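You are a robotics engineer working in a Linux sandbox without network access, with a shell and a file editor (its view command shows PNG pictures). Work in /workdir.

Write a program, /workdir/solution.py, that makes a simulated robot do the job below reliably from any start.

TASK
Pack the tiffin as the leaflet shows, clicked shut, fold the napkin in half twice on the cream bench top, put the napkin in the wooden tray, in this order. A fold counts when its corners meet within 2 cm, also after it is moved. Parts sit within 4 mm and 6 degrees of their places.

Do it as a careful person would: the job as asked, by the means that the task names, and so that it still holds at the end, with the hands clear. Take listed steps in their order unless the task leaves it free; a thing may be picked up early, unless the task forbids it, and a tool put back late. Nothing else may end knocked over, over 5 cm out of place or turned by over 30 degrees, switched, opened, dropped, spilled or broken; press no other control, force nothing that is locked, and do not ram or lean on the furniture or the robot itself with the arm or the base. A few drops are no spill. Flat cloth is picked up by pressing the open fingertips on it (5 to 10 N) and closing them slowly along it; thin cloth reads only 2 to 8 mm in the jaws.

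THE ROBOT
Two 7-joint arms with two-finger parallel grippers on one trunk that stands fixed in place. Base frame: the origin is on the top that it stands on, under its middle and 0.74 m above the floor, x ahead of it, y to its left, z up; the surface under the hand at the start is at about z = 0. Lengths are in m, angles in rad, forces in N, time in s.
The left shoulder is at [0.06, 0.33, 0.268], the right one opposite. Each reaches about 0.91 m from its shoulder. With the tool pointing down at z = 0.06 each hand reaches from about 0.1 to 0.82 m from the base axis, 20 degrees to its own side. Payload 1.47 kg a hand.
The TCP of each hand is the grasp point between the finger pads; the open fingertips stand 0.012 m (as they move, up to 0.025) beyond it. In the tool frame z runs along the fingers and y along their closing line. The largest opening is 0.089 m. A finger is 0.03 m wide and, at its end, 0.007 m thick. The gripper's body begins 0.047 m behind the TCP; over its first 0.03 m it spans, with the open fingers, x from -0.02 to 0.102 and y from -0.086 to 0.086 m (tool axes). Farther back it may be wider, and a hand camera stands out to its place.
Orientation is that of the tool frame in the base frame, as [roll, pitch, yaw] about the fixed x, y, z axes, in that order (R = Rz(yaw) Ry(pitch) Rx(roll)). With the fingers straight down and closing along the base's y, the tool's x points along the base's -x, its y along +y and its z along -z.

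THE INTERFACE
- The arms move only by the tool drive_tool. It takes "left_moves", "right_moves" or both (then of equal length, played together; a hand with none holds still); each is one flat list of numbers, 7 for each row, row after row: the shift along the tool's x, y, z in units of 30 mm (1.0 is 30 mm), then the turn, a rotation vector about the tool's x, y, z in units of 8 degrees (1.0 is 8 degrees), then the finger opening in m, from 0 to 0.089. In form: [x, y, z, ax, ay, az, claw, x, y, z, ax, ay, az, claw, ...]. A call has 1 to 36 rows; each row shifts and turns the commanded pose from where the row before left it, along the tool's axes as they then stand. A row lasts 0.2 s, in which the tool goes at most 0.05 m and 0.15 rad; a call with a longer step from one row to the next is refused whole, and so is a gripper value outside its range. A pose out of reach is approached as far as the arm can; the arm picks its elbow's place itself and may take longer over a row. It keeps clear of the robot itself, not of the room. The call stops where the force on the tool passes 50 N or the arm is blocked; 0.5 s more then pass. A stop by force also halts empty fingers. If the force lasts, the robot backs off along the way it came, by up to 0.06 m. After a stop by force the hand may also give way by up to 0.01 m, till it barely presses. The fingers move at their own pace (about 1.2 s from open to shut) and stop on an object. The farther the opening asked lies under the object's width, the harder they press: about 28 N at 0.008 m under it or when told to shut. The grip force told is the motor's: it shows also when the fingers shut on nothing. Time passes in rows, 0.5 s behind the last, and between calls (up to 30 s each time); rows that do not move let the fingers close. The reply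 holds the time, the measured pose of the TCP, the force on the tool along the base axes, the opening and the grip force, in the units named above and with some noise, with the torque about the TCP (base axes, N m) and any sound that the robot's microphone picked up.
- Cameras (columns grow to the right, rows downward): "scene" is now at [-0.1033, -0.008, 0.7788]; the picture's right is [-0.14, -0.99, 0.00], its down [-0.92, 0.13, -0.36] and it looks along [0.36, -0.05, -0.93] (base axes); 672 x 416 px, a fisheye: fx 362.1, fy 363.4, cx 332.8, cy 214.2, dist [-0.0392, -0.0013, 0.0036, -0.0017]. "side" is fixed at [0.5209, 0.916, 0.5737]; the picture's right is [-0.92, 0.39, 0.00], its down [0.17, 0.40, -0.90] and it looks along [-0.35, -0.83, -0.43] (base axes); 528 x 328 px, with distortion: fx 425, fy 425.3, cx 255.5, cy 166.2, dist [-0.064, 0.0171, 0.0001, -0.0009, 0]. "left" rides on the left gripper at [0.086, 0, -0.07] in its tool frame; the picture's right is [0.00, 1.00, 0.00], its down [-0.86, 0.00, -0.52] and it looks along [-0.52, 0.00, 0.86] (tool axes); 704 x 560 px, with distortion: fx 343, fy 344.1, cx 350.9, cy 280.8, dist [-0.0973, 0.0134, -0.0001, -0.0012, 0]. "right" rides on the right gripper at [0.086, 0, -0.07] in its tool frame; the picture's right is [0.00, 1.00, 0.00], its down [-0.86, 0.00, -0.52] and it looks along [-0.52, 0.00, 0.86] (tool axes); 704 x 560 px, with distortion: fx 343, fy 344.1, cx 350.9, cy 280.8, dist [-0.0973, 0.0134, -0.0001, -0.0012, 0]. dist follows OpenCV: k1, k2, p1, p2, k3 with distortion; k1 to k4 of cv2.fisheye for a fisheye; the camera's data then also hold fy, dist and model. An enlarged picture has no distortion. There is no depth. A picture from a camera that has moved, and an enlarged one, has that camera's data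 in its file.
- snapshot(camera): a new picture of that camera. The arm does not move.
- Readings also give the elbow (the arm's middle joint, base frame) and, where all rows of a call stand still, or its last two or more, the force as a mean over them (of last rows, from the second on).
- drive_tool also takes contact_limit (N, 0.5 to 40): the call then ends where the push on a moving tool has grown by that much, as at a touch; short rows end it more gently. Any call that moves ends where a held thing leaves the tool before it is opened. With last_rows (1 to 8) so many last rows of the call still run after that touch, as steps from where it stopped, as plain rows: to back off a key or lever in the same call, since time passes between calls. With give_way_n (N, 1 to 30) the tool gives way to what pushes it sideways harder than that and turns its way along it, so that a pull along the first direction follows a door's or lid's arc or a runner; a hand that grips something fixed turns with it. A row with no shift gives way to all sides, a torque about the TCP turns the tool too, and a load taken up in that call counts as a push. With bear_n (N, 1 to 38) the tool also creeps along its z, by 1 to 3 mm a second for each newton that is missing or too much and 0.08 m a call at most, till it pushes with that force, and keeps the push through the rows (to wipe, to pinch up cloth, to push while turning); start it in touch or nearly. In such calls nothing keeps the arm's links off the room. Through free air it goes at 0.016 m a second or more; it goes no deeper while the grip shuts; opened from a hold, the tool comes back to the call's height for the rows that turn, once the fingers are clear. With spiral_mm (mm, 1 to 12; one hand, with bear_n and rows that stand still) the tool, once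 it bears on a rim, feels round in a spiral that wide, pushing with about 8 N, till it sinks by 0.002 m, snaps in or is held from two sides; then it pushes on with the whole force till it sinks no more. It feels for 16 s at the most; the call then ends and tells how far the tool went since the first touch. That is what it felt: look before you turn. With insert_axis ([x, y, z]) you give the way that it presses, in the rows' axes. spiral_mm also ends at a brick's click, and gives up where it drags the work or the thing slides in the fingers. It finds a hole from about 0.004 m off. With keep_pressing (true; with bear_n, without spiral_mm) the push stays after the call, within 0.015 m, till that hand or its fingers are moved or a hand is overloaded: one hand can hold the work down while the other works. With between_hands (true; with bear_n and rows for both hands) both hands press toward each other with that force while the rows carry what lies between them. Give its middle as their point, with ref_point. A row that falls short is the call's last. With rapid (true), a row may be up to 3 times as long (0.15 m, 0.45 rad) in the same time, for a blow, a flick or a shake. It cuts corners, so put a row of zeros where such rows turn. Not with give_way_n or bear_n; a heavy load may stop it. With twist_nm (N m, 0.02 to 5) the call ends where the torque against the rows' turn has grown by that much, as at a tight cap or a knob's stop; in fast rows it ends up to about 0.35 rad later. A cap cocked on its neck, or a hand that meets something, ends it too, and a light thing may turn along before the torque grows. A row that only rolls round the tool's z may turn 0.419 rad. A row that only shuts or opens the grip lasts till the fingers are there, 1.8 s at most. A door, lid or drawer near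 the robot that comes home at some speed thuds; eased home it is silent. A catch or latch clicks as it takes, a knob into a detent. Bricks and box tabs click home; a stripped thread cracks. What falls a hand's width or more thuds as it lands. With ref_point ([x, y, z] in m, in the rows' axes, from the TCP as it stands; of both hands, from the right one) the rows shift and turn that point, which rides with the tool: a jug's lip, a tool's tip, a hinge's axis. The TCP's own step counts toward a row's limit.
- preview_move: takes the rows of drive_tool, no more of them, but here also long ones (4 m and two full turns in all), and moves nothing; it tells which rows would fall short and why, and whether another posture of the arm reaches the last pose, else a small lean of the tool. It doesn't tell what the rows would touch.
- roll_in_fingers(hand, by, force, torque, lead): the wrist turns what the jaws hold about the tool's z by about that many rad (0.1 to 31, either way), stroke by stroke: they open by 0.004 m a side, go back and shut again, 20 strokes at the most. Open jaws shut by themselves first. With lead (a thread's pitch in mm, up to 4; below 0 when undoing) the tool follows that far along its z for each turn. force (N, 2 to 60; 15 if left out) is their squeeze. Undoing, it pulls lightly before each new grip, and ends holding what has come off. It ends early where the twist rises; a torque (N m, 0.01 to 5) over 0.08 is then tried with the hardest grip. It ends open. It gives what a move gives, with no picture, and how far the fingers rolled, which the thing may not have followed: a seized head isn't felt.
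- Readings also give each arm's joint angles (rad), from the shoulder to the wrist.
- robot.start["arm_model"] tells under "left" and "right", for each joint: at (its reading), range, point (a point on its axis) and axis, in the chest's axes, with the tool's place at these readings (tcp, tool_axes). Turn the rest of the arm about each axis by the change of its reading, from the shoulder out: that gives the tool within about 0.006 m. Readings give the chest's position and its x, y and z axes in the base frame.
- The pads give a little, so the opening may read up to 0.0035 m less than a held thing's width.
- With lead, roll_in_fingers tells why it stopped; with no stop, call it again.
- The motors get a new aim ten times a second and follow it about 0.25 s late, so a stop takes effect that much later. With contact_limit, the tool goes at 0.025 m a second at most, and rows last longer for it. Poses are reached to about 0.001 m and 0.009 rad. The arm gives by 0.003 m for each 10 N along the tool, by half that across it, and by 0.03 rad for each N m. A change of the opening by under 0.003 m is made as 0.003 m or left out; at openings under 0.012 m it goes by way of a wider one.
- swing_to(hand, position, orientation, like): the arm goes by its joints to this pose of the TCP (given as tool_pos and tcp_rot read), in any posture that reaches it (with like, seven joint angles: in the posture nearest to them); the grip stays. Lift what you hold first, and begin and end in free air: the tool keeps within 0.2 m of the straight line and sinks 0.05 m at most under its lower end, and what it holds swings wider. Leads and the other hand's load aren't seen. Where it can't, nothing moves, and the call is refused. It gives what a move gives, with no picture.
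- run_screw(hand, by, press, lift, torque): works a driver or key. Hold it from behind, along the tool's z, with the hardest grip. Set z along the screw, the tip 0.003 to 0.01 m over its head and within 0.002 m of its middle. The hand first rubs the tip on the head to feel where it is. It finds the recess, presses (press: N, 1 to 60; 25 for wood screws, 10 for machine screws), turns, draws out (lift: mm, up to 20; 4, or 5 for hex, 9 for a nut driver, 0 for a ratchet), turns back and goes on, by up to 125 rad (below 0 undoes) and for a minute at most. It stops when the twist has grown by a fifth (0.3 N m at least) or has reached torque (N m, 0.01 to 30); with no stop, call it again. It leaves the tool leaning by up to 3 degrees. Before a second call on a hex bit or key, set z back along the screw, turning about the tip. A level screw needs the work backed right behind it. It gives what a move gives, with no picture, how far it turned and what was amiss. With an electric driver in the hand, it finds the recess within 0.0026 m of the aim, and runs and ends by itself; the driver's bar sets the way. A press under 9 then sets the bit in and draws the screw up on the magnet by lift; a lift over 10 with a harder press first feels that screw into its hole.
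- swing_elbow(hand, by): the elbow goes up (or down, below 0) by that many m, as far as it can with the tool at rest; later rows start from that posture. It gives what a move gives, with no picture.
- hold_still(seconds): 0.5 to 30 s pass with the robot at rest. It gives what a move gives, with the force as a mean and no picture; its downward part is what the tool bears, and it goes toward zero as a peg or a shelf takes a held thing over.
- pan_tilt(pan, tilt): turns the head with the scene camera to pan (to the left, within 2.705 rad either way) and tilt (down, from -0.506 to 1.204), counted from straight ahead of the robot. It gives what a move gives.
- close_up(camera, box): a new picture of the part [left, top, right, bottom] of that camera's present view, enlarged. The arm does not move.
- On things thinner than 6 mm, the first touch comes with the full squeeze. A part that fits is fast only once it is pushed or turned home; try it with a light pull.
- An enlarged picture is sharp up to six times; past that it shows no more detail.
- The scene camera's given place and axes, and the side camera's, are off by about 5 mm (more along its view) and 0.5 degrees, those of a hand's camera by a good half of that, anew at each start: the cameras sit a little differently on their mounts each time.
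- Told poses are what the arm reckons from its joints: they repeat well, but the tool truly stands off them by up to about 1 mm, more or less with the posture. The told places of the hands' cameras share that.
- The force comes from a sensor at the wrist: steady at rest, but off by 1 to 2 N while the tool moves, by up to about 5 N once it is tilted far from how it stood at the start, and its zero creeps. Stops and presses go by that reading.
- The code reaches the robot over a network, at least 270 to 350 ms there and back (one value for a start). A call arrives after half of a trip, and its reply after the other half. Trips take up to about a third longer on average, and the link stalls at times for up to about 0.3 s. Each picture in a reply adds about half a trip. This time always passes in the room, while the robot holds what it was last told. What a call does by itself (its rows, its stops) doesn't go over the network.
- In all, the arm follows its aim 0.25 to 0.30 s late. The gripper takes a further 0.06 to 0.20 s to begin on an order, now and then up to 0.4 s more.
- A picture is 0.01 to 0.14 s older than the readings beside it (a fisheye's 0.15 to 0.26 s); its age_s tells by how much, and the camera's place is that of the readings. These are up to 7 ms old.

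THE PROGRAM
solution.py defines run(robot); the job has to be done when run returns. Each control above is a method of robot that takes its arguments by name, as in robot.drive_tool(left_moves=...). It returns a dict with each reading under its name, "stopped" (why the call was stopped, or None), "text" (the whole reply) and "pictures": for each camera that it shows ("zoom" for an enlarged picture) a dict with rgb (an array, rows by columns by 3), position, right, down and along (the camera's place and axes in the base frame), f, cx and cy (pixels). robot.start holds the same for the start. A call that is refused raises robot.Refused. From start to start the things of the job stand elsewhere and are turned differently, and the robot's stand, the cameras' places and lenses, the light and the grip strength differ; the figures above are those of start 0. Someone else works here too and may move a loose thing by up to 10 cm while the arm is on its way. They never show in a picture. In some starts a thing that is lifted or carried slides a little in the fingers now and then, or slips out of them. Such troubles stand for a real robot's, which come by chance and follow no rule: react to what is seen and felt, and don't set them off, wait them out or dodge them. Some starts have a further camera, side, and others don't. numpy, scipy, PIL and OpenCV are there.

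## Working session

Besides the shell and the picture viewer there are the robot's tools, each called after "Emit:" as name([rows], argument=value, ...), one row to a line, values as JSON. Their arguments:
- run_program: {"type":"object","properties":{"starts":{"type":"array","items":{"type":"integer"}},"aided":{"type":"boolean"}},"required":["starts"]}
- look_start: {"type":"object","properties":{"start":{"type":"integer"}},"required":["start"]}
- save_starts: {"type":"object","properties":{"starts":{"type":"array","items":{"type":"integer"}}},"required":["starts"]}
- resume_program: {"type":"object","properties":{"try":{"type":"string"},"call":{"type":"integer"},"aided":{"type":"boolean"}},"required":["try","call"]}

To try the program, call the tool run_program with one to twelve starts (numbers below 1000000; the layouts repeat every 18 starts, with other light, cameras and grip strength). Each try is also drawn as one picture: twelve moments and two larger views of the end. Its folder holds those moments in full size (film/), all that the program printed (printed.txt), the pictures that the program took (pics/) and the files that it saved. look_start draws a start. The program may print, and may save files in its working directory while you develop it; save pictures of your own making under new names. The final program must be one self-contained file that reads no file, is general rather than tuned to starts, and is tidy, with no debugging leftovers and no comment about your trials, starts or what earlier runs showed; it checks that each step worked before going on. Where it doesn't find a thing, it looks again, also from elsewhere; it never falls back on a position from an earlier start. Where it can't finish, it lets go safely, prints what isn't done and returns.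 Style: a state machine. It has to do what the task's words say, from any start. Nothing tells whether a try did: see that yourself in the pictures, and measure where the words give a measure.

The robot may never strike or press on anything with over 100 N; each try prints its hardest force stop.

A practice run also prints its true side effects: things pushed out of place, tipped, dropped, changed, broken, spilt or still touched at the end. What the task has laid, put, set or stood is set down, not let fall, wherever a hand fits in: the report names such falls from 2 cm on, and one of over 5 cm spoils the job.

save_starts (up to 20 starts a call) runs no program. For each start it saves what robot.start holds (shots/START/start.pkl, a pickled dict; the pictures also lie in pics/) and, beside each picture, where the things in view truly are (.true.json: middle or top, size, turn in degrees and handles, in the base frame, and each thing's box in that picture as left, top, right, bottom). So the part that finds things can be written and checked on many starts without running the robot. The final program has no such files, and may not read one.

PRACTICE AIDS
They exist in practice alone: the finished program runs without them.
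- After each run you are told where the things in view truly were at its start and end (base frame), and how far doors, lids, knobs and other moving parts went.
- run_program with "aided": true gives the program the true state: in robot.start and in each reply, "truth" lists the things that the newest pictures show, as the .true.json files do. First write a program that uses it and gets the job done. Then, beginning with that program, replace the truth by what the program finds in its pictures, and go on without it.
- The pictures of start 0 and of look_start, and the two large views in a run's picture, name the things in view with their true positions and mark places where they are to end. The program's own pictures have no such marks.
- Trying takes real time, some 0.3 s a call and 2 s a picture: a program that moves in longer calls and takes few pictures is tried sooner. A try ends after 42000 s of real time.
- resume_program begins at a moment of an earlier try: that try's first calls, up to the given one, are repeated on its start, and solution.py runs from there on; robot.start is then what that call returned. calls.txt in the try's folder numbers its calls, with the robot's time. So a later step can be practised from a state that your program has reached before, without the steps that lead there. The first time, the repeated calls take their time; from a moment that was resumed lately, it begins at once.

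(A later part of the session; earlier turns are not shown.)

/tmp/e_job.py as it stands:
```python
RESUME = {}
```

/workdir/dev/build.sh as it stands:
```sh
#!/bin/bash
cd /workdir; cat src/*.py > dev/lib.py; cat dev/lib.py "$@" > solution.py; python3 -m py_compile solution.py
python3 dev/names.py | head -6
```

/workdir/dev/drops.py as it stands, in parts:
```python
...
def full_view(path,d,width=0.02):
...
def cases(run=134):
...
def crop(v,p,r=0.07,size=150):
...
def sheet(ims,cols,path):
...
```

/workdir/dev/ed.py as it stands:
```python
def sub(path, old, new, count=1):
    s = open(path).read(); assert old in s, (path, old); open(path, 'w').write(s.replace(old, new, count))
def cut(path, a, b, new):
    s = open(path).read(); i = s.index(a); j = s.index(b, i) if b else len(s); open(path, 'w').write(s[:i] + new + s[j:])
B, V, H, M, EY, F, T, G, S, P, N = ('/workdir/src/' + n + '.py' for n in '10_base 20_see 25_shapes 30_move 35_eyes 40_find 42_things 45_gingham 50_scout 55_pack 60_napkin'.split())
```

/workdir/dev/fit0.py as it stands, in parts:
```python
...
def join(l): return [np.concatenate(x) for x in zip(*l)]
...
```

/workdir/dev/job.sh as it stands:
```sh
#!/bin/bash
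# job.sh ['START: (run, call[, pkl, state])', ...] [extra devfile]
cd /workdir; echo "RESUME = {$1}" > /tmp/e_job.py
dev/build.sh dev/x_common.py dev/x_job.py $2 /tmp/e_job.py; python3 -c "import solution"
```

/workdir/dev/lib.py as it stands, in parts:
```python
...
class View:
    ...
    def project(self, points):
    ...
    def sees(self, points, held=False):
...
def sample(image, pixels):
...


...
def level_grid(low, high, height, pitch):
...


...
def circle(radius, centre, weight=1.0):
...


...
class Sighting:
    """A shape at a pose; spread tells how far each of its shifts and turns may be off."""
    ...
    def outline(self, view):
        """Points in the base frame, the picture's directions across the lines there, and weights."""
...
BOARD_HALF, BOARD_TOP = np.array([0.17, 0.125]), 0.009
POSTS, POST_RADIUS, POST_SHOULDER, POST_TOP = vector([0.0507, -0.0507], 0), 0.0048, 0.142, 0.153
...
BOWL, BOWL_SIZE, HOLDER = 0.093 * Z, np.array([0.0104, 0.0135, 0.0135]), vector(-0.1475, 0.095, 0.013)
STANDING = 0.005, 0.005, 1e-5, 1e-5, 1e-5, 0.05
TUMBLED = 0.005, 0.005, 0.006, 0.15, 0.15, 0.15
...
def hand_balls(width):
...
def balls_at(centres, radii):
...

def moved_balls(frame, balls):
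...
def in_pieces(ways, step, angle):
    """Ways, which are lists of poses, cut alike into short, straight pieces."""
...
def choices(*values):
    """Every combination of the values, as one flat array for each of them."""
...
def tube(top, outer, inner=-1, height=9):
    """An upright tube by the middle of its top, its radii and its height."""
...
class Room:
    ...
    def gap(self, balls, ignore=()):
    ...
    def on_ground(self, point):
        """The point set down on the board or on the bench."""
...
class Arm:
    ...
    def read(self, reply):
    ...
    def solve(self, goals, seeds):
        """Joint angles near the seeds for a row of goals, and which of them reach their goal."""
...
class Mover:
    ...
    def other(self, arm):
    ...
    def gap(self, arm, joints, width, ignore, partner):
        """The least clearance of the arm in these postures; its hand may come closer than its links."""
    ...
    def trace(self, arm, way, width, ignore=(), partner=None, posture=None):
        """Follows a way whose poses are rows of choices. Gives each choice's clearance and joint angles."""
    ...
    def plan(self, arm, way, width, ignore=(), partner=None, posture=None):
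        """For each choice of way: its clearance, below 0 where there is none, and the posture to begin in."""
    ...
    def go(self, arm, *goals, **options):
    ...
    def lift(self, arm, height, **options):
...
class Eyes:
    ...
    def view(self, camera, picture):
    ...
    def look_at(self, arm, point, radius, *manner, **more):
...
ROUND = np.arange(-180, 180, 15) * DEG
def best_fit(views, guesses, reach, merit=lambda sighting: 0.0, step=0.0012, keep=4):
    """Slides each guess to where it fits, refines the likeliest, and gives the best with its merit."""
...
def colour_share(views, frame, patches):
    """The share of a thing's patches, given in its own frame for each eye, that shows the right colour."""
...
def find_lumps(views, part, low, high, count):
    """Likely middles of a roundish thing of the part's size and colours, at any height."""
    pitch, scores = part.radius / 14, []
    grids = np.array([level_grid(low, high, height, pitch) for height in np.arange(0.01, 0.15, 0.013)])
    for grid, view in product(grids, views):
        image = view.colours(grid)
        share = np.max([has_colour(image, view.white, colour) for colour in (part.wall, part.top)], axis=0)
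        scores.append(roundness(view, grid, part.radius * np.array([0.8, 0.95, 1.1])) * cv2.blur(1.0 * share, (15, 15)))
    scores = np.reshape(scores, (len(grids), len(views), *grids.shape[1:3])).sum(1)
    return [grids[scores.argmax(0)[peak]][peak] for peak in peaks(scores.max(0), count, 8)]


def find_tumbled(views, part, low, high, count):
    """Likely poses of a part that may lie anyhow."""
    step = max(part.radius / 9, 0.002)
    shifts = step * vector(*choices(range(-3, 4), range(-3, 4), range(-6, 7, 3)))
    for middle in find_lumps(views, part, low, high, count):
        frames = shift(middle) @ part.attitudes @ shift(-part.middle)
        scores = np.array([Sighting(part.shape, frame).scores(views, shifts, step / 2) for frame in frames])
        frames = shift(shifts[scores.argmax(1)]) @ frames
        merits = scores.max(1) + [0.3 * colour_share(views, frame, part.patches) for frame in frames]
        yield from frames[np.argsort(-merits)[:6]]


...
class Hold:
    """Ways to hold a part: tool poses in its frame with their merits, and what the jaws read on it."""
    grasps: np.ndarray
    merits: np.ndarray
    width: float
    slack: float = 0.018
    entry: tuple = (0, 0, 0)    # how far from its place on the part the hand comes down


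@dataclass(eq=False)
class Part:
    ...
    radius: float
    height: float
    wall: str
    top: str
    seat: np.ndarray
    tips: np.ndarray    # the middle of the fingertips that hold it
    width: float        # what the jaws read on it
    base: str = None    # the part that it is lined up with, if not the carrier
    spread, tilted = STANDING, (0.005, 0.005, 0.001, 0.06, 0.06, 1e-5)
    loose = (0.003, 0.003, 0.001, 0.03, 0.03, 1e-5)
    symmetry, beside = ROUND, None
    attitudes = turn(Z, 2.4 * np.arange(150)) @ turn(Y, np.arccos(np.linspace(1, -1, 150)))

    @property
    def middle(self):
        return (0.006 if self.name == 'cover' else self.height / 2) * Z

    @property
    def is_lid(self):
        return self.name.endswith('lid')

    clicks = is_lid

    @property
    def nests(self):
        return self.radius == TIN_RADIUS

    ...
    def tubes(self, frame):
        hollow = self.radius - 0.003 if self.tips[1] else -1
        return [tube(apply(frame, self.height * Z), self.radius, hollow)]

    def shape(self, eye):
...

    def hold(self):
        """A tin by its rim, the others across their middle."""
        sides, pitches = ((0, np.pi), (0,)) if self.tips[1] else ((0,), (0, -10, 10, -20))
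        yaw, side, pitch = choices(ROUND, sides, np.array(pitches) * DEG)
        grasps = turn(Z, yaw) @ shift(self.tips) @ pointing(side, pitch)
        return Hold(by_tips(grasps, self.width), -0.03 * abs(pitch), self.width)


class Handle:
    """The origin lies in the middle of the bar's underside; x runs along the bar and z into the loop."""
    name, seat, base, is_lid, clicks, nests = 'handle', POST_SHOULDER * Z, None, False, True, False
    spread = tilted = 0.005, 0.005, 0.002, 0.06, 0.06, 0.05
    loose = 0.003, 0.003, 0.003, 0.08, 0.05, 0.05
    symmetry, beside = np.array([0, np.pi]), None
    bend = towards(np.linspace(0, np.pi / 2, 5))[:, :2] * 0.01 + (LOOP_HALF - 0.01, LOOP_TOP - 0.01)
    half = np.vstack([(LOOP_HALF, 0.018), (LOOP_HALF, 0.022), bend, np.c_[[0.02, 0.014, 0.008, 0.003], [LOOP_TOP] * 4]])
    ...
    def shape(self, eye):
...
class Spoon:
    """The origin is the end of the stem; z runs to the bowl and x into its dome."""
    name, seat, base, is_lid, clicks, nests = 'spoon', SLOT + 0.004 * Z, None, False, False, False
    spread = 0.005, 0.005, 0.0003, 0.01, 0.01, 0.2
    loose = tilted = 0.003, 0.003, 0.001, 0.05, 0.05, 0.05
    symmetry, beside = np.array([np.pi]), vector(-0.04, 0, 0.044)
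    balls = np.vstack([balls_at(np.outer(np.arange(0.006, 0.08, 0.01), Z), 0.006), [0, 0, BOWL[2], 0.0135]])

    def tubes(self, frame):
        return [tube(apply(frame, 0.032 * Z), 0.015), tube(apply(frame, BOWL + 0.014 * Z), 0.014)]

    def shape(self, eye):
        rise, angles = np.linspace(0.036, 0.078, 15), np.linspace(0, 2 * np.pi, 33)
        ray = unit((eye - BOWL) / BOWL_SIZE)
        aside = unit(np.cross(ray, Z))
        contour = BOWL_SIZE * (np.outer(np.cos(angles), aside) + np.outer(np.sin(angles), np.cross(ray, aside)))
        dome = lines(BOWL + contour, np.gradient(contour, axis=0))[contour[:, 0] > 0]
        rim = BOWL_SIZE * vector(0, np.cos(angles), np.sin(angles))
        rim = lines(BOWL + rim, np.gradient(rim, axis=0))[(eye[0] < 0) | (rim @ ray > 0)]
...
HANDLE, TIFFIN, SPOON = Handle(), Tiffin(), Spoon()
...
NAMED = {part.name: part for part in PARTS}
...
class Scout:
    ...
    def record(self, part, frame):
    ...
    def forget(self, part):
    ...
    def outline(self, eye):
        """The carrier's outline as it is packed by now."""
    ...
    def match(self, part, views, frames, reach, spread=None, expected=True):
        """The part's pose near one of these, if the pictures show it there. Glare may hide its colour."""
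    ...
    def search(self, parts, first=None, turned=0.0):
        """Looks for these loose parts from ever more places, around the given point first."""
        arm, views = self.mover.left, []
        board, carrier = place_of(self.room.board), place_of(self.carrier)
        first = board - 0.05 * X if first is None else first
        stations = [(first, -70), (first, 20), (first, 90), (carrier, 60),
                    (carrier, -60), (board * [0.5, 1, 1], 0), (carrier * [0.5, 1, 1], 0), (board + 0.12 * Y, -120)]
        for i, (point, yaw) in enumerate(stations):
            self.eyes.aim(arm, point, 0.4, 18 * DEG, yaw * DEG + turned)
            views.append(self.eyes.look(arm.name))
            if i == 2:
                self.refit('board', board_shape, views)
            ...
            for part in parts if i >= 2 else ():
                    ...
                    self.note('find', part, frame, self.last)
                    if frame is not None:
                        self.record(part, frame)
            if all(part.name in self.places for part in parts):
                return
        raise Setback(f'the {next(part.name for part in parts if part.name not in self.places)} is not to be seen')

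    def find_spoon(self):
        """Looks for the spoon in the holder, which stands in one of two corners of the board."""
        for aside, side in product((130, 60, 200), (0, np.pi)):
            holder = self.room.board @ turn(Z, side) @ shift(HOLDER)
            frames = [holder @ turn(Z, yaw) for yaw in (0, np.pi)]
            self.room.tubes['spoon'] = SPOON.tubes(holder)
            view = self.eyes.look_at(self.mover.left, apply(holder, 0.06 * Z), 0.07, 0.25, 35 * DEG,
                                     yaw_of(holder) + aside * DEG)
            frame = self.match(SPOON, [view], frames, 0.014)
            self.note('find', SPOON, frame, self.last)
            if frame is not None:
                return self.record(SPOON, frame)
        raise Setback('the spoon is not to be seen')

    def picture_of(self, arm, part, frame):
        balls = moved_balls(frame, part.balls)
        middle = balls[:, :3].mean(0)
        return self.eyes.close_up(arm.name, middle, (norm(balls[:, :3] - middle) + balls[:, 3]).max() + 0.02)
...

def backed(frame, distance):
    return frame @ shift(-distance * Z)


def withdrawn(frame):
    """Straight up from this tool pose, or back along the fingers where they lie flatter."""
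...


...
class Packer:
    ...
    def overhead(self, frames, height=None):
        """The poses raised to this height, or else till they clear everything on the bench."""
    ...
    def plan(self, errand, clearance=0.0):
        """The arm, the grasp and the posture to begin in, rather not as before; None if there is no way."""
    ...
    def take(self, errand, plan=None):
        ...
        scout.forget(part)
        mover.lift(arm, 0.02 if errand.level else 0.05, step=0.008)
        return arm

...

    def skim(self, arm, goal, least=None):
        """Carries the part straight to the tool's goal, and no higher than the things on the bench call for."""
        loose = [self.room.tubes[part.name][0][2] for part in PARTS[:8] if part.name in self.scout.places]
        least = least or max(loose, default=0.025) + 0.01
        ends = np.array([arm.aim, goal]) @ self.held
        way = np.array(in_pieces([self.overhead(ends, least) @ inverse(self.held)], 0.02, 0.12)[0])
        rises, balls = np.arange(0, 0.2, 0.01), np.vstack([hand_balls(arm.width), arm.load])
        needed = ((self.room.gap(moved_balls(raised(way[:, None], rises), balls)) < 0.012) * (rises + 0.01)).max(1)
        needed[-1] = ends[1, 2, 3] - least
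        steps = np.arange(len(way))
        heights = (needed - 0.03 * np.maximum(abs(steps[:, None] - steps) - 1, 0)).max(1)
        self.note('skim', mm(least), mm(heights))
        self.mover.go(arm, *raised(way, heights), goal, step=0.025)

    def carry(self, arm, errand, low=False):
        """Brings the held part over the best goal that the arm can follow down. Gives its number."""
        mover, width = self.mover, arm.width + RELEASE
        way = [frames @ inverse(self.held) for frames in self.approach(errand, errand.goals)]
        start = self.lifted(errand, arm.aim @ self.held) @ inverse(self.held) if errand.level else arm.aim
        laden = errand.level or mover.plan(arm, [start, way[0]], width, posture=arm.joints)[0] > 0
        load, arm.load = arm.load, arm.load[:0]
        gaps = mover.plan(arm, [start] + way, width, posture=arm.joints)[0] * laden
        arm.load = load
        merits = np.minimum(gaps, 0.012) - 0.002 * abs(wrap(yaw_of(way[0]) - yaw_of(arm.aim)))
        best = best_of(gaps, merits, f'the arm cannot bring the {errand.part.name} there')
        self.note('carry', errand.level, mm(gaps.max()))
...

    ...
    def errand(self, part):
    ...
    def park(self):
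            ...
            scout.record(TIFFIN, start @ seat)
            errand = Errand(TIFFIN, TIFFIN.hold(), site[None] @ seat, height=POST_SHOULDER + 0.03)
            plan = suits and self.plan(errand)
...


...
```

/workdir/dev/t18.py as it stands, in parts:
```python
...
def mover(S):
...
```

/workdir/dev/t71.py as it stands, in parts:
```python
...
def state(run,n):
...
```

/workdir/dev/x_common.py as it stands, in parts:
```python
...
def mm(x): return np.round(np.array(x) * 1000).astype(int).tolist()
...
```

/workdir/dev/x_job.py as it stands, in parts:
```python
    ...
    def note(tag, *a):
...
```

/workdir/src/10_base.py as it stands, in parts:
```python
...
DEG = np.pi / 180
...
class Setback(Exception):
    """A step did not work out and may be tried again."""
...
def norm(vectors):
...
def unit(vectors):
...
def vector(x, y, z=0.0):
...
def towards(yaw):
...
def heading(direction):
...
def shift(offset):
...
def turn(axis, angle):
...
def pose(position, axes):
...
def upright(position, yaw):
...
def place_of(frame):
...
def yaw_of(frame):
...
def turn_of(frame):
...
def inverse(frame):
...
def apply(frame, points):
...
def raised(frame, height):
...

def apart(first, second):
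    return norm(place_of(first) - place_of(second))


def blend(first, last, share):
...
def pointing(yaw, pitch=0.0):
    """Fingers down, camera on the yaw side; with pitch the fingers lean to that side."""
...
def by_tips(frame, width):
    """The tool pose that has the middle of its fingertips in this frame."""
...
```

```bash
cd /workdir && PYTHONPATH=dev python3 - <<'E'
from ed import *
cut(P, "    def skim(self", "    def carry(self", '''    def skim(self, arm, goal, least=None):
        """Carries the part to the tool's goal, by the way on which the things on the bench let it stay lowest."""
        balls = np.vstack([hand_balls(arm.width), arm.load])
        first, last = np.array([arm.aim, goal]) @ self.held
        least = least or BOARD_TOP + 0.009 + last[2, 3] - (moved_balls(goal, balls) @ [0, 0, 1, -1]).min()
        first, last = self.overhead(np.array([upright(place_of(first), yaw_of(first @ inverse(last))) @ turn_of(last),
                                              last]), least)
        aside, share = (some[:, None] for some in choices(np.linspace(-0.12, 0.12, 7), (0.1, 0.3, 0.55)))
        vias = shift(aside * unit(np.cross(Z, place_of(last - first)))) @ blend(first, last, share)
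        ways = np.array(in_pieces([[first, vias, last]], 0.02, 0.2)[0]) @ inverse(self.held)
        needed = np.zeros(ways.shape[:2])
        for rise in np.arange(0, 0.2, 0.01):
            blocked = needed > rise - 0.005
            needed[blocked] += 0.01 * (self.room.gap(moved_balls(raised(ways[blocked], rise), balls)) < 0.007)
        needed[-1] = goal[2, 3] - ways[-1, :, 2, 3]
        gone = np.cumsum(apart(ways, np.vstack([ways[:1], ways[:-1]])), axis=0)
        heights = (needed - 4 * np.maximum(abs(gone[:, None] - gone) - 0.015, 0)).max(1)
        ways = raised(ways, heights)
        gaps, _ = self.mover.trace(arm, ways[::3], arm.width, posture=arm.joints)
        costs = (np.diff(gone, axis=0) * (0.02 + np.minimum(heights[1:], 0.05))).sum(0)
        best = np.where(gaps > 0, costs, 1 + abs(aside[:, 0])).argmin()
        self.note('skim', mm(least), mm(aside[best]), share[best], mm(gaps[best]), str(mm(heights[:, best] / 10)).replace(' ', ''))
        self.mover.go(arm, *ways[:, best], step=0.025)

''')
sub(P, "mover.lift(arm, 0.02 if errand.level else 0.05, step=0.008)", "mover.lift(arm, 0.01 if errand.level else 0.05, step=0.006)")
sub(P, "height=POST_SHOULDER + 0.03)", "height=POST_SHOULDER + 0.02)")
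E
cat > dev/t86.py <<'E'
from t71 import *
import time
def sim(run,names):
  L=[l.split() for l in open(f'runs/{run}/log.txt') if ' STATE pack' in l]
  for l in L:
    d,m,e,k,p=state(run,int(l[-1])); part=NAMED[d['waiting'][0]]
    if part.name not in k.places or part in (HANDLE,SPOON): continue
    er=p.errand(part); plan=p.plan(er)
    if not plan: print('noplan'); continue
    arm,grasp,post=plan; place=k.places[part.name]
    o=m.other(arm); o.joints=m.resting[o]
    arm.joints=arm.solve((place@grasp)[None],post[None])[0][0]; arm.pose=arm.aim=place@grasp; arm.width=part.width
    p.grasp(arm,part,place); k.forget(part); arm.pose=arm.aim=raised(arm.aim,0.01)
    m.go=lambda arm,*g,**o: print('   rows',len(in_pieces([[arm.aim,*g]],0.025,0.12)[0]),end=' ')
    p.note=lambda *a: print(part.name,*a,end='') if a[0]=='skim' else None
    t=time.time(); p.carry(arm,er); print(f'{time.time()-t:.1f}s')
for r in sys.argv[1:]: sim(r,None)
E
dev/job.sh; python3 dev/t86.py 133_start110 133_start118 133_start108
```

```text
Traceback (most recent call last):
  File "/workdir/dev/t86.py", line 17, in <module>
    for r in sys.argv[1:]: sim(r,None)
                           ~~~^^^^^^^^
  File "/workdir/dev/t86.py", line 4, in sim
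    L=[l.split() for l in open(f'runs/{run}/log.txt') if ' STATE pack' in l]
                          ~~~~^^^^^^^^^^^^^^^^^^^^^^^
FileNotFoundError: [Errno 2] No such file or directory: 'runs/133_start110/log.txt'
```

```bash
cd /workdir && ls -d runs/130_* | tr '\n' ' '; head -20 dev/off.py; python3 dev/t86.py 130_start95 130_start96 130_start97
```

```text
runs/130_start101 runs/130_start103 runs/130_start107 runs/130_start90 runs/130_start91 runs/130_start92 runs/130_start93 runs/130_start94 runs/130_start95 runs/130_start96 runs/130_start97 runs/130_start99 import sys; sys.path.insert(0,'dev')
from lib import *
from tools import load
import glob, json
np.set_printoptions(precision=3,suppress=True,linewidth=200)
mm=lambda x:np.round(np.array(x)*1000).astype(int).tolist()
own=pose([0.086,0,-0.07],np.array([[0,1,0],[-0.857,0,-0.515],[-0.515,0,0.857]]).T)
def view(path):
    c=load(path); cam=pose(c['position'],np.array([c[k] for k in ('right','down','along')]).T); tool=cam@inverse(own)
    v=View(c,tool,np.zeros(6),np.zeros((0,4)),np.zeros((0,4))); v.white=bench_colour(v); return v
def zooms(run): return sorted(glob.glob(f'runs/{run}/pics/*zoom.png'))
def heap(run):
    z=zooms(run); n=[int(p[-12:-9]) for p in z]
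    return z[[i for i in range(8,len(n)) if n[i]-n[i-1]>=12][0]]
def aim_point(v):
    d=v.camera[:3,2]; c=v.picture; r=v.camera[:3,:3]@np.array([(v.rgb.shape[1]/2-c['cx'])/c['f'],(v.rgb.shape[0]/2-c['cy'])/c['f'],1]); return v.eye-r*v.eye[2]/r[2]
def top(v,g):
    return v.flattened(g.grid)[0].astype(np.uint8).copy()
def px(g,p): return tuple(int(x) for x in (np.array(p)[:2]-g.grid[0,0,:2])/0.0015)Traceback (most recent call last):
  File "/workdir/dev/t86.py", line 17, in <module>
    for r in sys.argv[1:]: sim(r,None)
                           ~~~^^^^^^^^
  File "/workdir/dev/t86.py", line 16, in sim
    t=time.time(); p.carry(arm,er); print(f'{time.time()-t:.1f}s')
                   ~~~~~~~^^^^^^^^
  File "/workdir/dev/lib.py", line 1886, in carry
    self.note('carry', errand.level, mm(gaps.max()))
                                     ^^
NameError: name 'mm' is not defined
```

```bash
cd /workdir && echo "import lib; lib.mm=mm" >> dev/off.py && tail -3 dev/off.py && python3 dev/t86.py 130_start95 130_start96 130_start97
```

```text
    return v.flattened(g.grid)[0].astype(np.uint8).copy()
def px(g,p): return tuple(int(x) for x in (np.array(p)[:2]-g.grid[0,0,:2])/0.0015)
import lib; lib.mm=mm
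yellow tin skim 18 [0] [0.1] 7 [0,0,0,0,0,1,2,3,3,3,3,3,3,4,4,4,4,4,4,4,3,3,6,14,15,15,14,14,15,16]   rows 35 0.4s
green tin skim 18 [40] [0.55] 9 [0,0,0,0,0,0,0,0,0,0,0,2,6,9,13,14,15,15,15,15,15,15,16,16]   rows 28 0.3s
red tin skim 18 [0] [0.1] 9 [0,0,0,0,1,2,2,2,2,2,2,2,3,3,3,3,3,3,3,6,13,14,15,14,15,14,15,16]   rows 32 0.5s
noplan
yellow tin skim 18 [-40] [0.3] 8 [0,0,0,0,0,1,3,3,3,3,3,3,3,3,3,3,3,3,3,4,8,12,14,15,15,15,15,16,16]   rows 32 0.4s
green tin skim 18 [40] [0.55] 9 [0,0,0,0,0,0,1,1,1,1,3,4,4,4,4,4,6,10,13,14,15,16,16]   rows 26 0.3s
red tin skim 18 [0] [0.3] 9 [0,0,0,0,0,1,2,3,3,3,3,3,3,3,3,3,3,3,3,9,14,15,15,15,15,15,16,16]   rows 33 0.3s
salt pot skim 18 [40] [0.1] 9 [0,0,0,0,0,0,0,0,0,0,0,0,1,2,3,3,3,3,3,3,2,2,8,15,16]   rows 30 0.2s
pickle pot skim 18 [-80] [0.3] 7 [0,0,0,0,0,0,0,0,0,0,0,0,0,0,0,1,2,2,3,4,6,10,15,15,15,15,15,16,16]   rows 33 0.3s
salt lid skim 18 [0] [0.55] 8 [0,0,0,0,3,3,4,6,7,7,10,10,10,10,11,13,16,16,16]   rows 24 0.2s
pickle lid skim 18 [0] [0.3] 9 [0,0,0,1,1,1,1,1,1,1,1,3,6,11,15,15,15,15,15,15,16,16]   rows 27 0.3s
cover skim 18 [0] [0.3] 9 [0,0,0,0,0,0,0,0,2,7,11,15,15,15,15,15,15,16,16]   rows 24 0.3s
yellow tin skim 18 [0] [0.1] 9 [0,0,0,0,0,0,0,0,0,0,0,0,3,4,4,4,4,4,4,4,4,4,5,13,14,15,16]   rows 32 0.4s
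green tin skim 18 [0] [0.3] 9 [0,0,0,1,1,1,1,1,1,1,5,6,6,6,10,14,14,16,16]   rows 23 0.3s
red tin skim 18 [120] [0.3] 7 [0,0,0,0,0,0,0,0,0,0,0,0,0,0,0,0,0,1,1,1,7,7,7,14,14,16,16]   rows 32 0.4s
salt pot skim 18 [120] [0.55] 9 [0,0,0,0,0,0,0,0,0,0,0,0,0,0,0,0,0,0,0,0,3,8,12,16,16]   rows 30 0.2s
pickle pot skim 18 [120] [0.55] 9 [0,0,0,0,0,0,0,0,2,2,1,0,0,0,0,0,0,0,2,3,4,7,10,11,11,11,11,13,16,16]   rows 34 0.3s
salt lid skim 18 [0] [0.1] -1000 [0,0,0,0,0,0,0,0,0,0,6,8,9,9,9,10,11,11,11,16,16]   rows 29 0.2s
pickle lid skim 18 [0] [0.1] 3 [0,0,1,2,2,2,2,2,2,3,3,3,3,3,3,3,7,14,15,15,15,16,16]   rows 27 0.2s
cover skim 18 [0] [0.3] 9 [0,0,0,0,0,0,0,0,2,7,11,14,15,15,15,15,15,16,16]   rows 24 0.3s
```

```bash
cd /workdir && PYTHONPATH=dev python3 - <<'E'
from ed import *
# things
sub(T, "    entry: tuple = (0, 0, 0)    # how far from its place on the part the hand comes down\n",
 "    entry: tuple = (0, 0, 0)    # how far from its place on the part the hand comes down\n    beyond: float = 0.0         # how far the fingertips feel on for the ground\n")
sub(T, "spread, tilted = STANDING, (0.005, 0.005, 0.001, 0.06, 0.06, 1e-5)", "spread, tilted = STANDING, (0.005, 0.005, 0.001, 0.06, 0.06, 0.06)")
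sub(T, '''    @property
    def is_lid(self):''', '''    @property
    def inverted(self):
        return shift(self.height * Z) @ turn(X, np.pi)

    @property
    def is_lid(self):''')
sub(T, '''        return [tube(apply(frame, self.height * Z), self.radius, hollow)]
''', '''        return [tube(apply(frame, self.height * Z), self.radius, hollow)]
''')
sub(T, '''    def hold(self):
        """A tin by its rim, the others across their middle."""''', '''    def end_agrees(self, view, frame):
        """Above 0 if the end that faces the eye looks as it should: the open one uneven, the closed one even."""
        eye = apply(inverse(frame), view.eye)
        across = np.linspace(0.4, -0.8, 13)[:, None, None] * towards(heading(eye) + np.array([-0.5, 0, 0.5]))
        points = apply(frame, self.radius * across + self.height * (eye[2] > 0) * Z)
        tones = sample(view.tones, view.project(points)).max(-1)
        uneven = np.clip(np.median(abs(tones[3:] - tones[:-3]).max(0)) - 0.11, -0.05, 0.05)
        return uneven * unit(eye)[2] ** 3 * (-1 if self.is_lid else 1)

    def settled(self, frame, views, room):
        """A pose that was fitted freely, with the right end up, and level on the ground if it is nearly so."""
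        if self.wall == self.top != 'pale' and sum(self.end_agrees(view, frame) for view in views) < 0:
            frame = frame @ self.inverted
        foot, axis = place_of(frame), frame[:3, 2]
        if axis[2] > np.cos(3 * DEG) and norm(foot - room.on_ground(foot)) < 0.003:
            return shift(room.on_ground(foot))
        return upright(foot, heading(axis)) @ turn(Y, np.arctan2(norm(axis[:2]), axis[2]))

    def hold(self):
        """A tin by its rim, the others across their middle."""''')
sub(T, '''        return Hold(by_tips(grasps, self.width), -0.03 * abs(pitch), self.width)
''', '''        return Hold(by_tips(grasps, self.width), -0.03 * abs(pitch), self.width)

    def aslant(self, place):
        """Overturned, so slantwise that the hand can give it a quarter turn."""
        yaw, side, pitch = choices(ROUND[::2], (0, np.pi)[:1 + self.nests], np.array([57, -33]) * DEG)
        tips = self.tips + 0.008 * Z if self.nests else max(self.height / 2, 0.0105) * Z
        grasps = turn(Z, yaw) @ shift(tips) @ pointing(side, pitch) @ shift(0.005 * Z)
        grasps, width = self.inverted @ grasps if place[2, 2] < -0.7 else grasps, max(self.width, 0.008)
        return Hold(by_tips(grasps, width), -0.05 * abs((place @ grasps)[:, 2, 1]), width)
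''')
sub(T, '''    balls = np.vstack([balls_at(np.outer(np.arange(0.006, 0.08, 0.01), Z), 0.006), [0, 0, BOWL[2], 0.0135]])

    def tubes(self, frame):
        return [tube(apply(frame, 0.032 * Z), 0.015), tube(apply(frame, BOWL + 0.014 * Z), 0.014)]
''', '''    middle, radius, wall, top = BOWL, BOWL_SIZE[1], 'steel', 'steel'
    balls = np.vstack([balls_at(np.outer(np.arange(0.006, 0.08, 0.01), Z), 0.006), [*BOWL, radius]])
    lying = shift(0.0011 * Z) @ turn(Y, np.array([-90, 84]) * DEG)
    attitudes = np.vstack(turn(Z, np.arange(0, 360, 5)[:, None] * DEG) @ turn_of(lying))

    def tubes(self, frame):
        return [tube(apply(frame, BOWL) + 0.014 * Z, 0.014)]
''')
sub(T, '''    def hold(self):
        """By the flats of its stem, from the side."""''', '''    def settled(self, frame, views, room):
        return frame

    def by_edges(self, place):
        """Lying, by the edges of its stem's end."""
        grasps = shift(0.012 * Z) @ turn(Y, np.sign(place[2, 0]) * np.pi / 2) @ pointing(np.array([0, np.pi]))
        return Hold(by_tips(backed(grasps, 0.001), 0.012), np.zeros(2), 0.012, beyond=0.004)

    def hold(self):
        """By the flats of its stem, from the side."""''')
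# scout
sub(S, '''            if frame is not None:
                return self.record(SPOON, frame)
        raise Setback('the spoon is not to be seen')
''', '''            if frame is not None:
                self.room.tubes['holder'] = [tube(apply(frame, 0.032 * Z), 0.015)]
                return self.record(SPOON, frame)
        raise Setback('the spoon is not to be seen')

    def hunt(self, part, first):
        """Looks for a lost part that may lie anyhow, from afar and then closely; around the given point first."""
        board, carrier = place_of(self.room.board), place_of(self.carrier)
        others = np.array([frame[:2, 3] for frame in self.places.values()]).reshape(-1, 2)
        for point in first, board, carrier, board * [0.4, 1, 1], carrier * [0.4, 1, 1], board + 0.2 * Y:
            for reach, count, *manner in (0.22, 8, 0.4, 18 * DEG), (1.5 * part.radius, 1, 0.25, 35 * DEG):
                views = [self.eyes.look_at(self.mover.left, point, reach + 0.06, *manner, yaw) for yaw in ROUND[5::7]]
                frames = [frame for frame in find_tumbled(views, part, point - reach, point + reach, count)
                          if (norm(others - apply(frame, part.middle)[:2]) > 0.012).all()]
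                frame = self.match(part, views, frames, 0.008, TUMBLED, expected=False)
                self.note('find', part, frame, self.last)
                if frame is None:
                    break
                point = apply(frame, part.middle)
            else:
                return self.record(part, part.settled(frame, views, self.room))
        raise Setback(f'the {part.name} is not to be seen')
''')
cut(P, "def backed(", "def withdrawn", "")
sub(B, "def apart(", '''def backed(frame, distance):
    return frame @ shift(-distance * Z)


def apart(''')
E
dev/job.sh
cat > dev/t84.py <<'E'
from drops import *
import time
from multiprocessing import Pool
C=cases()
def one(i):
    c=C[i]; d,m,e,k,p=state(c['run'],c['st']); part=NAMED[c['name']]; views=[full_view(q,d) for q in c['pics']]; k.forget(part)
    if sum(v.sees(c['centre'][None])[0] for v in views)<3: return ''
    t=time.time(); mid=c['centre']+[0.03,-0.05,0]
    others = np.array([frame[:2, 3] for frame in k.places.values()]).reshape(-1, 2)
    frames=[f for f in find_tumbled(views,part,mid-0.22,mid+0.22,8) if (norm(others - apply(f, part.middle)[:2]) > 0.012).all()]
    f=k.match(part,views,frames,0.008,TUMBLED,expected=False)
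    if f is None: return f"\n{i} {c['name']} t{c['tilt']} none {k.last}"
    f=part.settled(f,views,m.room)
    err=apply(f,(0.005, 0, 0.053) if part is SPOON else part.height/2*Z)-c['centre']; tilt=round(np.arccos(min(1,f[2,2]))/DEG); bad=norm(err)>0.005 or abs(tilt-c['tilt'])>8 or part is SPOON
    return f"\n{i} {c['name']} t{c['tilt']} -> {mm(err)} t{tilt} x{f[2,0]:.2f} {k.last} {time.time()-t:.0f}s" if bad else f" {k.last[0]:.2f}"
if __name__=='__main__':
    ids=[int(a) for a in sys.argv[1:]] or [i for i,c in enumerate(C) if c['name'] not in('handle',) and c['dt']<40 and c['centre'][2]>0 and (c['tilt']>8 or i%3==0)]
    print(''.join(Pool(2).map(one,ids)))
E
time python3 dev/t84.py
```

```text
0 yellow tin t0 -> [3, 0, -6] t1 x-0.02 (0.89, 1.0) 9s
2 green tin t9 -> [2, -7, -10] t5 x-0.09 (0.74, 1.0) 10s 0.89
8 pickle pot t180 -> [-44, -97, 16] t147 x-0.55 (0.63, 0.86) 9s 0.82 0.91
15 yellow tin t20 -> [-11, 2, -14] t48 x-0.74 (0.81, 1.0) 10s 0.89 0.84 0.87 0.89
32 salt pot t90 -> [-41, -45, -18] t157 x-0.40 (0.8, 1.0) 9s 0.89
34 pickle pot t90 -> [-145, 129, -26] t80 x-0.99 (0.56, 1.0) 9s 0.91
39 cover t149 -> [-99, -87, 47] t19 x-0.32 (0.65, 1.0) 9s 0.88 0.90 0.88 0.70
54 cover t0 -> [85, -232, 36] t57 x-0.84 (0.66, 1.0) 9s
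57 yellow tin t31 -> [-1, 0, -2] t20 x-0.35 (0.72, 1.0) 11s 0.80
59 green tin t44 -> [2, -3, -4] t44 x-0.69 (0.82, 1.0) 9s
60 salt pot t0 -> [-1, -4, -4] t15 x-0.26 (0.54, 0.75) 9s 0.89 0.84 0.85
70 pickle pot t90 -> [7, -67, -19] t144 x-0.59 (0.73, 1.0) 8s 0.85 0.90 0.78 0.86 0.81
80 salt lid t129 none (0.3, 1.0) 0.81 0.85
83 cover t30 -> [36, 69, 3] t2 x-0.03 (0.64, 1.0) 9s 0.87 0.87 0.59 0.82 0.83 0.80 0.75 0.86 0.79
104 salt lid t12 -> [0, -1, -2] t39 x-0.64 (0.57, 1.0) 9s
106 yellow tin t25 -> [3, -1, -4] t28 x-0.47 (0.89, 0.71) 10s 0.75
114 salt lid t0 -> [2, -1, -5] t6 x-0.10 (0.88, 1.0) 9s
117 cover t15 -> [87, 148, 29] t2 x-0.04 (0.73, 1.0) 10s
120 yellow tin t0 -> [1, -1, -5] t1 x-0.01 (0.89, 1.0) 10s 0.84 0.87
125 salt pot t90 -> [144, -13, -8] t33 x-0.54 (0.6, 0.75) 9s
126 pickle pot t0 -> [-1, 2, -8] t14 x-0.24 (0.74, 0.96) 9s 0.83 0.86 0.80 0.86 0.81 0.82 0.59
real	5m39.447s
user	10m21.177s
sys	0m2.792s
```

```bash
cd /workdir && PYTHONPATH=dev python3 - <<'E'
from ed import *
cut(F, "def find_tumbled(", None, '''def find_tumbled(views, part, room, low, high, count):
    """A part that may lie anyhow, though not sunk into the ground or into other things."""
    def merit(guess):
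        balls = moved_balls(guess.pose, part.balls)
        clear = np.minimum(room.gaps(balls[:, :3]), balls[:, 2] - 0.004) - balls[:, 3]
        return 0.5 * (colour_share(views, guess.pose, part.patches) - 1) + 30 * min(clear.min() + 0.012, 0)

    step, guesses = max(part.radius / 9, 0.002), []
    shifts = step * vector(*choices(range(-3, 4), range(-3, 4), range(-6, 7, 3)))
    for middle in find_lumps(views, part, low, high, count):
        frames = shift(middle) @ part.attitudes @ shift(-part.middle)
        scores = np.array([Sighting(part.shape, frame).scores(views, shifts, step / 2) for frame in frames])
        some = [Sighting(part.shape, frame, TUMBLED) for frame in shift(shifts[scores.argmax(1)]) @ frames]
        guesses += [some[i] for i in np.argsort(-scores.max(1) - [merit(guess) for guess in some])[:6]]
    return best_fit(views, guesses, 0.004, merit, 0.002, keep=8)
''')
cut(S, "        others = np.array([frame[:2, 3]", "            else:\n                return self.record(part, part.settled", '''        for point in first, board, carrier, board * [0.4, 1, 1], carrier * [0.4, 1, 1], board + 0.2 * Y:
            for reach, count, enough, *manner in (0.22, 8, 0.4, 0.4, 18 * DEG), (0.04, 2, 0.55, 0.25, 35 * DEG):
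                views = [self.eyes.look_at(self.mover.left, point, reach + 0.04, *manner, yaw) for yaw in ROUND[5::7]]
                sighting, merit = find_tumbled(views, part, self.room, point - reach, point + reach, count)
                self.note('find', part, sighting.pose, round(float(merit), 2), round(np.arccos(min(sighting.pose[2, 2], 1)) / DEG))
                if merit < enough:
                    break
                point = apply(sighting.pose, part.middle)
''')
sub(S, "part.settled(frame, views, self.room)", "part.settled(sighting.pose, views, self.room)")
sub(F, "grids = np.array([level_grid(low, high, height, pitch) for", "low, high = low - 1.3 * part.radius, high + 1.3 * part.radius\n    grids = np.array([level_grid(low, high, height, pitch) for")
sub(S, "(0.22, 8, 0.4, 0.4, 18 * DEG), (0.04, 2, 0.55, 0.25, 35 * DEG)", "(0.2, 8, 0.4, 0.4, 18 * DEG), (0.02, 2, 0.55, 0.25, 35 * DEG)")
sub(S, "reach + 0.04, *manner", "reach + 0.07, *manner")
E
dev/job.sh
python3 - <<'E'
s=open('/workdir/dev/t84.py').read()
a=s.index("    others ="); b=s.index("    f=part.settled")
s=s[:a]+"    g,me=find_tumbled(views,part,m.room,mid-0.2,mid+0.2,8); f=g.pose; k.last=(round(me,2),)\n"+s[b:]
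s=s.replace("bad=norm(err)>0.005 or abs(tilt-c['tilt'])>8","bad=norm(err)>0.012 or abs(tilt-c['tilt'])>20")
open('/workdir/dev/t84.py','w').write(s)
E
time python3 dev/t84.py; grep -h "spoon" runs/134_*/log.txt | grep -E "DROP|LOST"
```

```text
 0.90
2 green tin t9 -> [-84, 207, 3] t0 x0.00 (np.float64(0.78),) 10s 0.89 0.67 0.82 0.91
15 yellow tin t20 -> [-11, 2, -14] t48 x-0.74 (np.float64(0.81),) 11s 0.84 0.85 0.87 0.88 0.69 0.90
34 pickle pot t90 -> [12, -117, 49] t132 x-0.75 (np.float64(0.56),) 10s 0.91
39 cover t149 -> [-99, -87, 47] t19 x-0.32 (np.float64(0.65),) 9s 0.78 0.90 0.87 0.70
54 cover t0 -> [45, -17, 26] t53 x-0.80 (np.float64(0.65),) 12s 0.72 0.81 0.82 0.42 0.89 0.84 0.84 0.64 0.86 0.89 0.81 0.87 0.81 0.36 0.81 0.86
83 cover t30 -> [36, 69, 4] t1 x-0.02 (np.float64(0.63),) 12s 0.87 0.85 0.60 0.82 0.63 0.80 0.75 0.86 0.79
104 salt lid t12 -> [1, -2, -3] t147 x-0.55 (np.float64(0.57),) 11s 0.70 0.75 0.89
117 cover t15 -> [86, 147, 29] t5 x-0.08 (np.float64(0.74),) 11s 0.90 0.77 0.88 0.43 0.72 0.83 0.87 0.80 0.86 0.79 0.82 0.58
1355 DROP spoon row 3/5 from 57 to [395, 321, 28] foot 5 tilt 108 hand [307, 202, 120]
1367 DROP spoon row 2/5 from 58 to [383, 487, 21] foot 5 tilt 88 hand [308, 529, 120]
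1159 DROP spoon row 3/5 from 57 to [301, 291, 11] foot 2 tilt 85 hand [308, 329, 120]
1426 DROP spoon row 1/5 from 59 to [225, 493, 11] foot 2 tilt 85 hand [287, 539, 123]
real	6m47.359s
user	11m54.402s
sys	0m2.690s
```

```bash
cd /workdir && cat > dev/t87.py <<'E'
from drops import *
from multiprocessing import Pool
C=cases()
def one(i):
    c=C[i]; d,m,e,k,p=state(c['run'],c['st']); part=NAMED[c['name']]; views=[full_view(q,d) for q in c['pics']]; k.forget(part)
    mid=c['centre']+[0.03,-0.05,0]; g,me=find_tumbled(views,part,m.room,mid-0.2,mid+0.2,8); lumps=find_lumps(views,part,mid-0.2,mid+0.2,8)
    v=views[1]; im,M=crop(v,(c['centre']+place_of(g.pose))/2,0.17,330)
    for q in v.project(g.outline(v)[0]): cv2.circle(im,tuple(int(x) for x in M@[*q,1]),1,(255,0,255),-1)
    for n,q in enumerate(v.project(np.array(lumps))): cv2.putText(im,str(n),tuple(int(x) for x in M@[*q,1]),0,0.4,(255,0,0))
    cv2.putText(im,f"{i} {c['name']} {c['tilt']}",(2,12),0,0.45,(0,0,255)); return im
if __name__=='__main__': sheet(Pool(2).map(one,[int(a) for a in sys.argv[1:]]),3,'v/a.png')
E
python3 dev/t87.py 2 34 39 54 83 117
```

```text
(no output)
```

View /workdir/v/a.png

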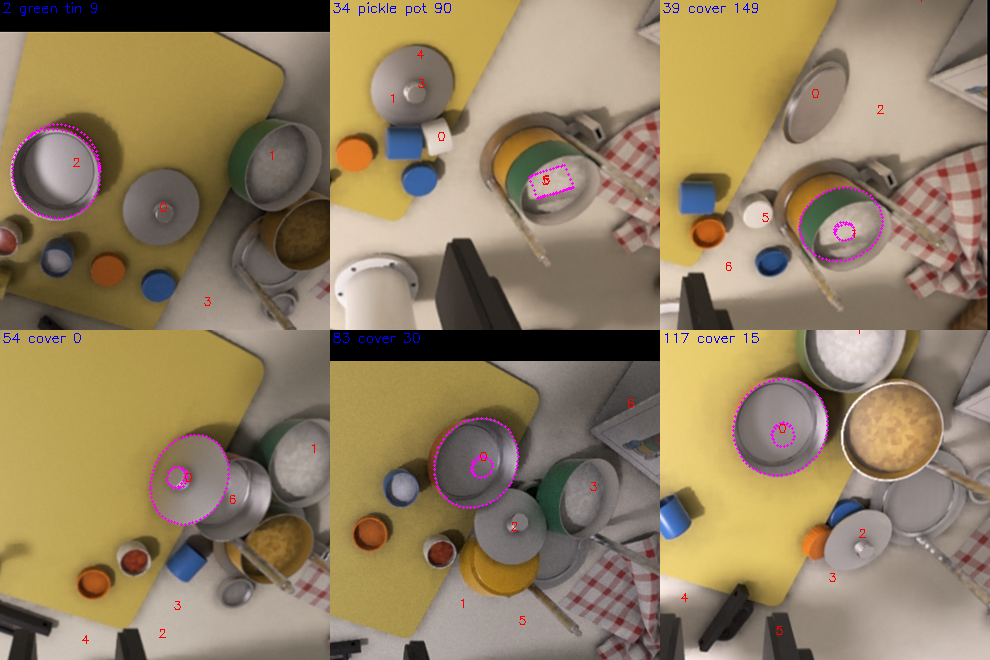

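```bash
cd /workdir && PYTHONPATH=dev python3 - <<'E'
from ed import *
cut(F, "        balls = moved_balls(guess.pose, part.balls)", "\n    step, guesses", '''        centres, radii = apply(guess.pose, part.balls[:, :3]), part.balls[:, 3]
        overlap = (room.gaps(centres) < radii - 0.002).mean() + 30 * max((radii - centres[:, 2]).max() - 0.013, 0)
        return 0.5 * (colour_share(views, guess.pose, part.patches) - 1) - overlap
''')
sub(S, "(0.02, 2, 0.55, 0.25", "(0.02, 2, 0.58, 0.25")
E
dev/job.sh
cat > dev/t88.py <<'E'
from drops import *
C=[c for c in cases() if c['name']=='spoon']; ims=[]
for c in C:
    d,m,e,k,p=state(c['run'],c['st']); views=[full_view(q,d) for q in c['pics']]; k.forget(SPOON)
    print(c['run'],c['st'],c['dt'],[v.sees(c['centre'][None])[0] for v in views])
    mid=c['centre']+[0.03,-0.05,0]; g,me=find_tumbled(views,SPOON,m.room,mid-0.2,mid+0.2,8); lumps=find_lumps(views,SPOON,mid-0.2,mid+0.2,8)
    print(me,mm(apply(g.pose,(0.005,0,0.053))-c['centre']),g.pose[2,:3])
    for v in views:
        im,M=crop(v,c['centre'],0.1,240)
        for q in v.project(g.outline(v)[0]): cv2.circle(im,tuple(int(x) for x in M@[*q,1]),0,(255,0,255),-1)
        for n,q in enumerate(v.project(np.array(lumps))): cv2.putText(im,str(n),tuple(int(x) for x in M@[*q,1]),0,0.4,(255,0,0))
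        ims.append(im)
sheet([ims[3*j+i] for i in range(3) for j in range(4)],4,'v/a.png')
E
time python3 dev/t88.py
```

```text
134_start144 707 999 []Traceback (most recent call last):
  File "/workdir/dev/t88.py", line 6, in <module>
    mid=c['centre']+[0.03,-0.05,0]; g,me=find_tumbled(views,SPOON,m.room,mid-0.2,mid+0.2,8); lumps=find_lumps(views,SPOON,mid-0.2,mid+0.2,8)
                                         ~~~~~~~~~~~~^^^^^^^^^^^^^^^^^^^^^^^^^^^^^^^^^^^^^^
  File "/workdir/dev/lib.py", line 1143, in find_tumbled
    scores = np.array([Sighting(part.shape, frame).scores(views, shifts, step / 2) for frame in frames])
                       ~~~~~~~~~~~~~~~~~~~~~~~~~~~~~~~~~~^^^^^^^^^^^^^^^^^^^^^^^^^
  File "/workdir/dev/lib.py", line 373, in scores
    return total / max(count, 0.5 * whole)
                                    ^^^^^
UnboundLocalError: cannot access local variable 'whole' where it is not associated with a value

real	0m1.008s
user	0m0.861s
sys	0m0.150s
```

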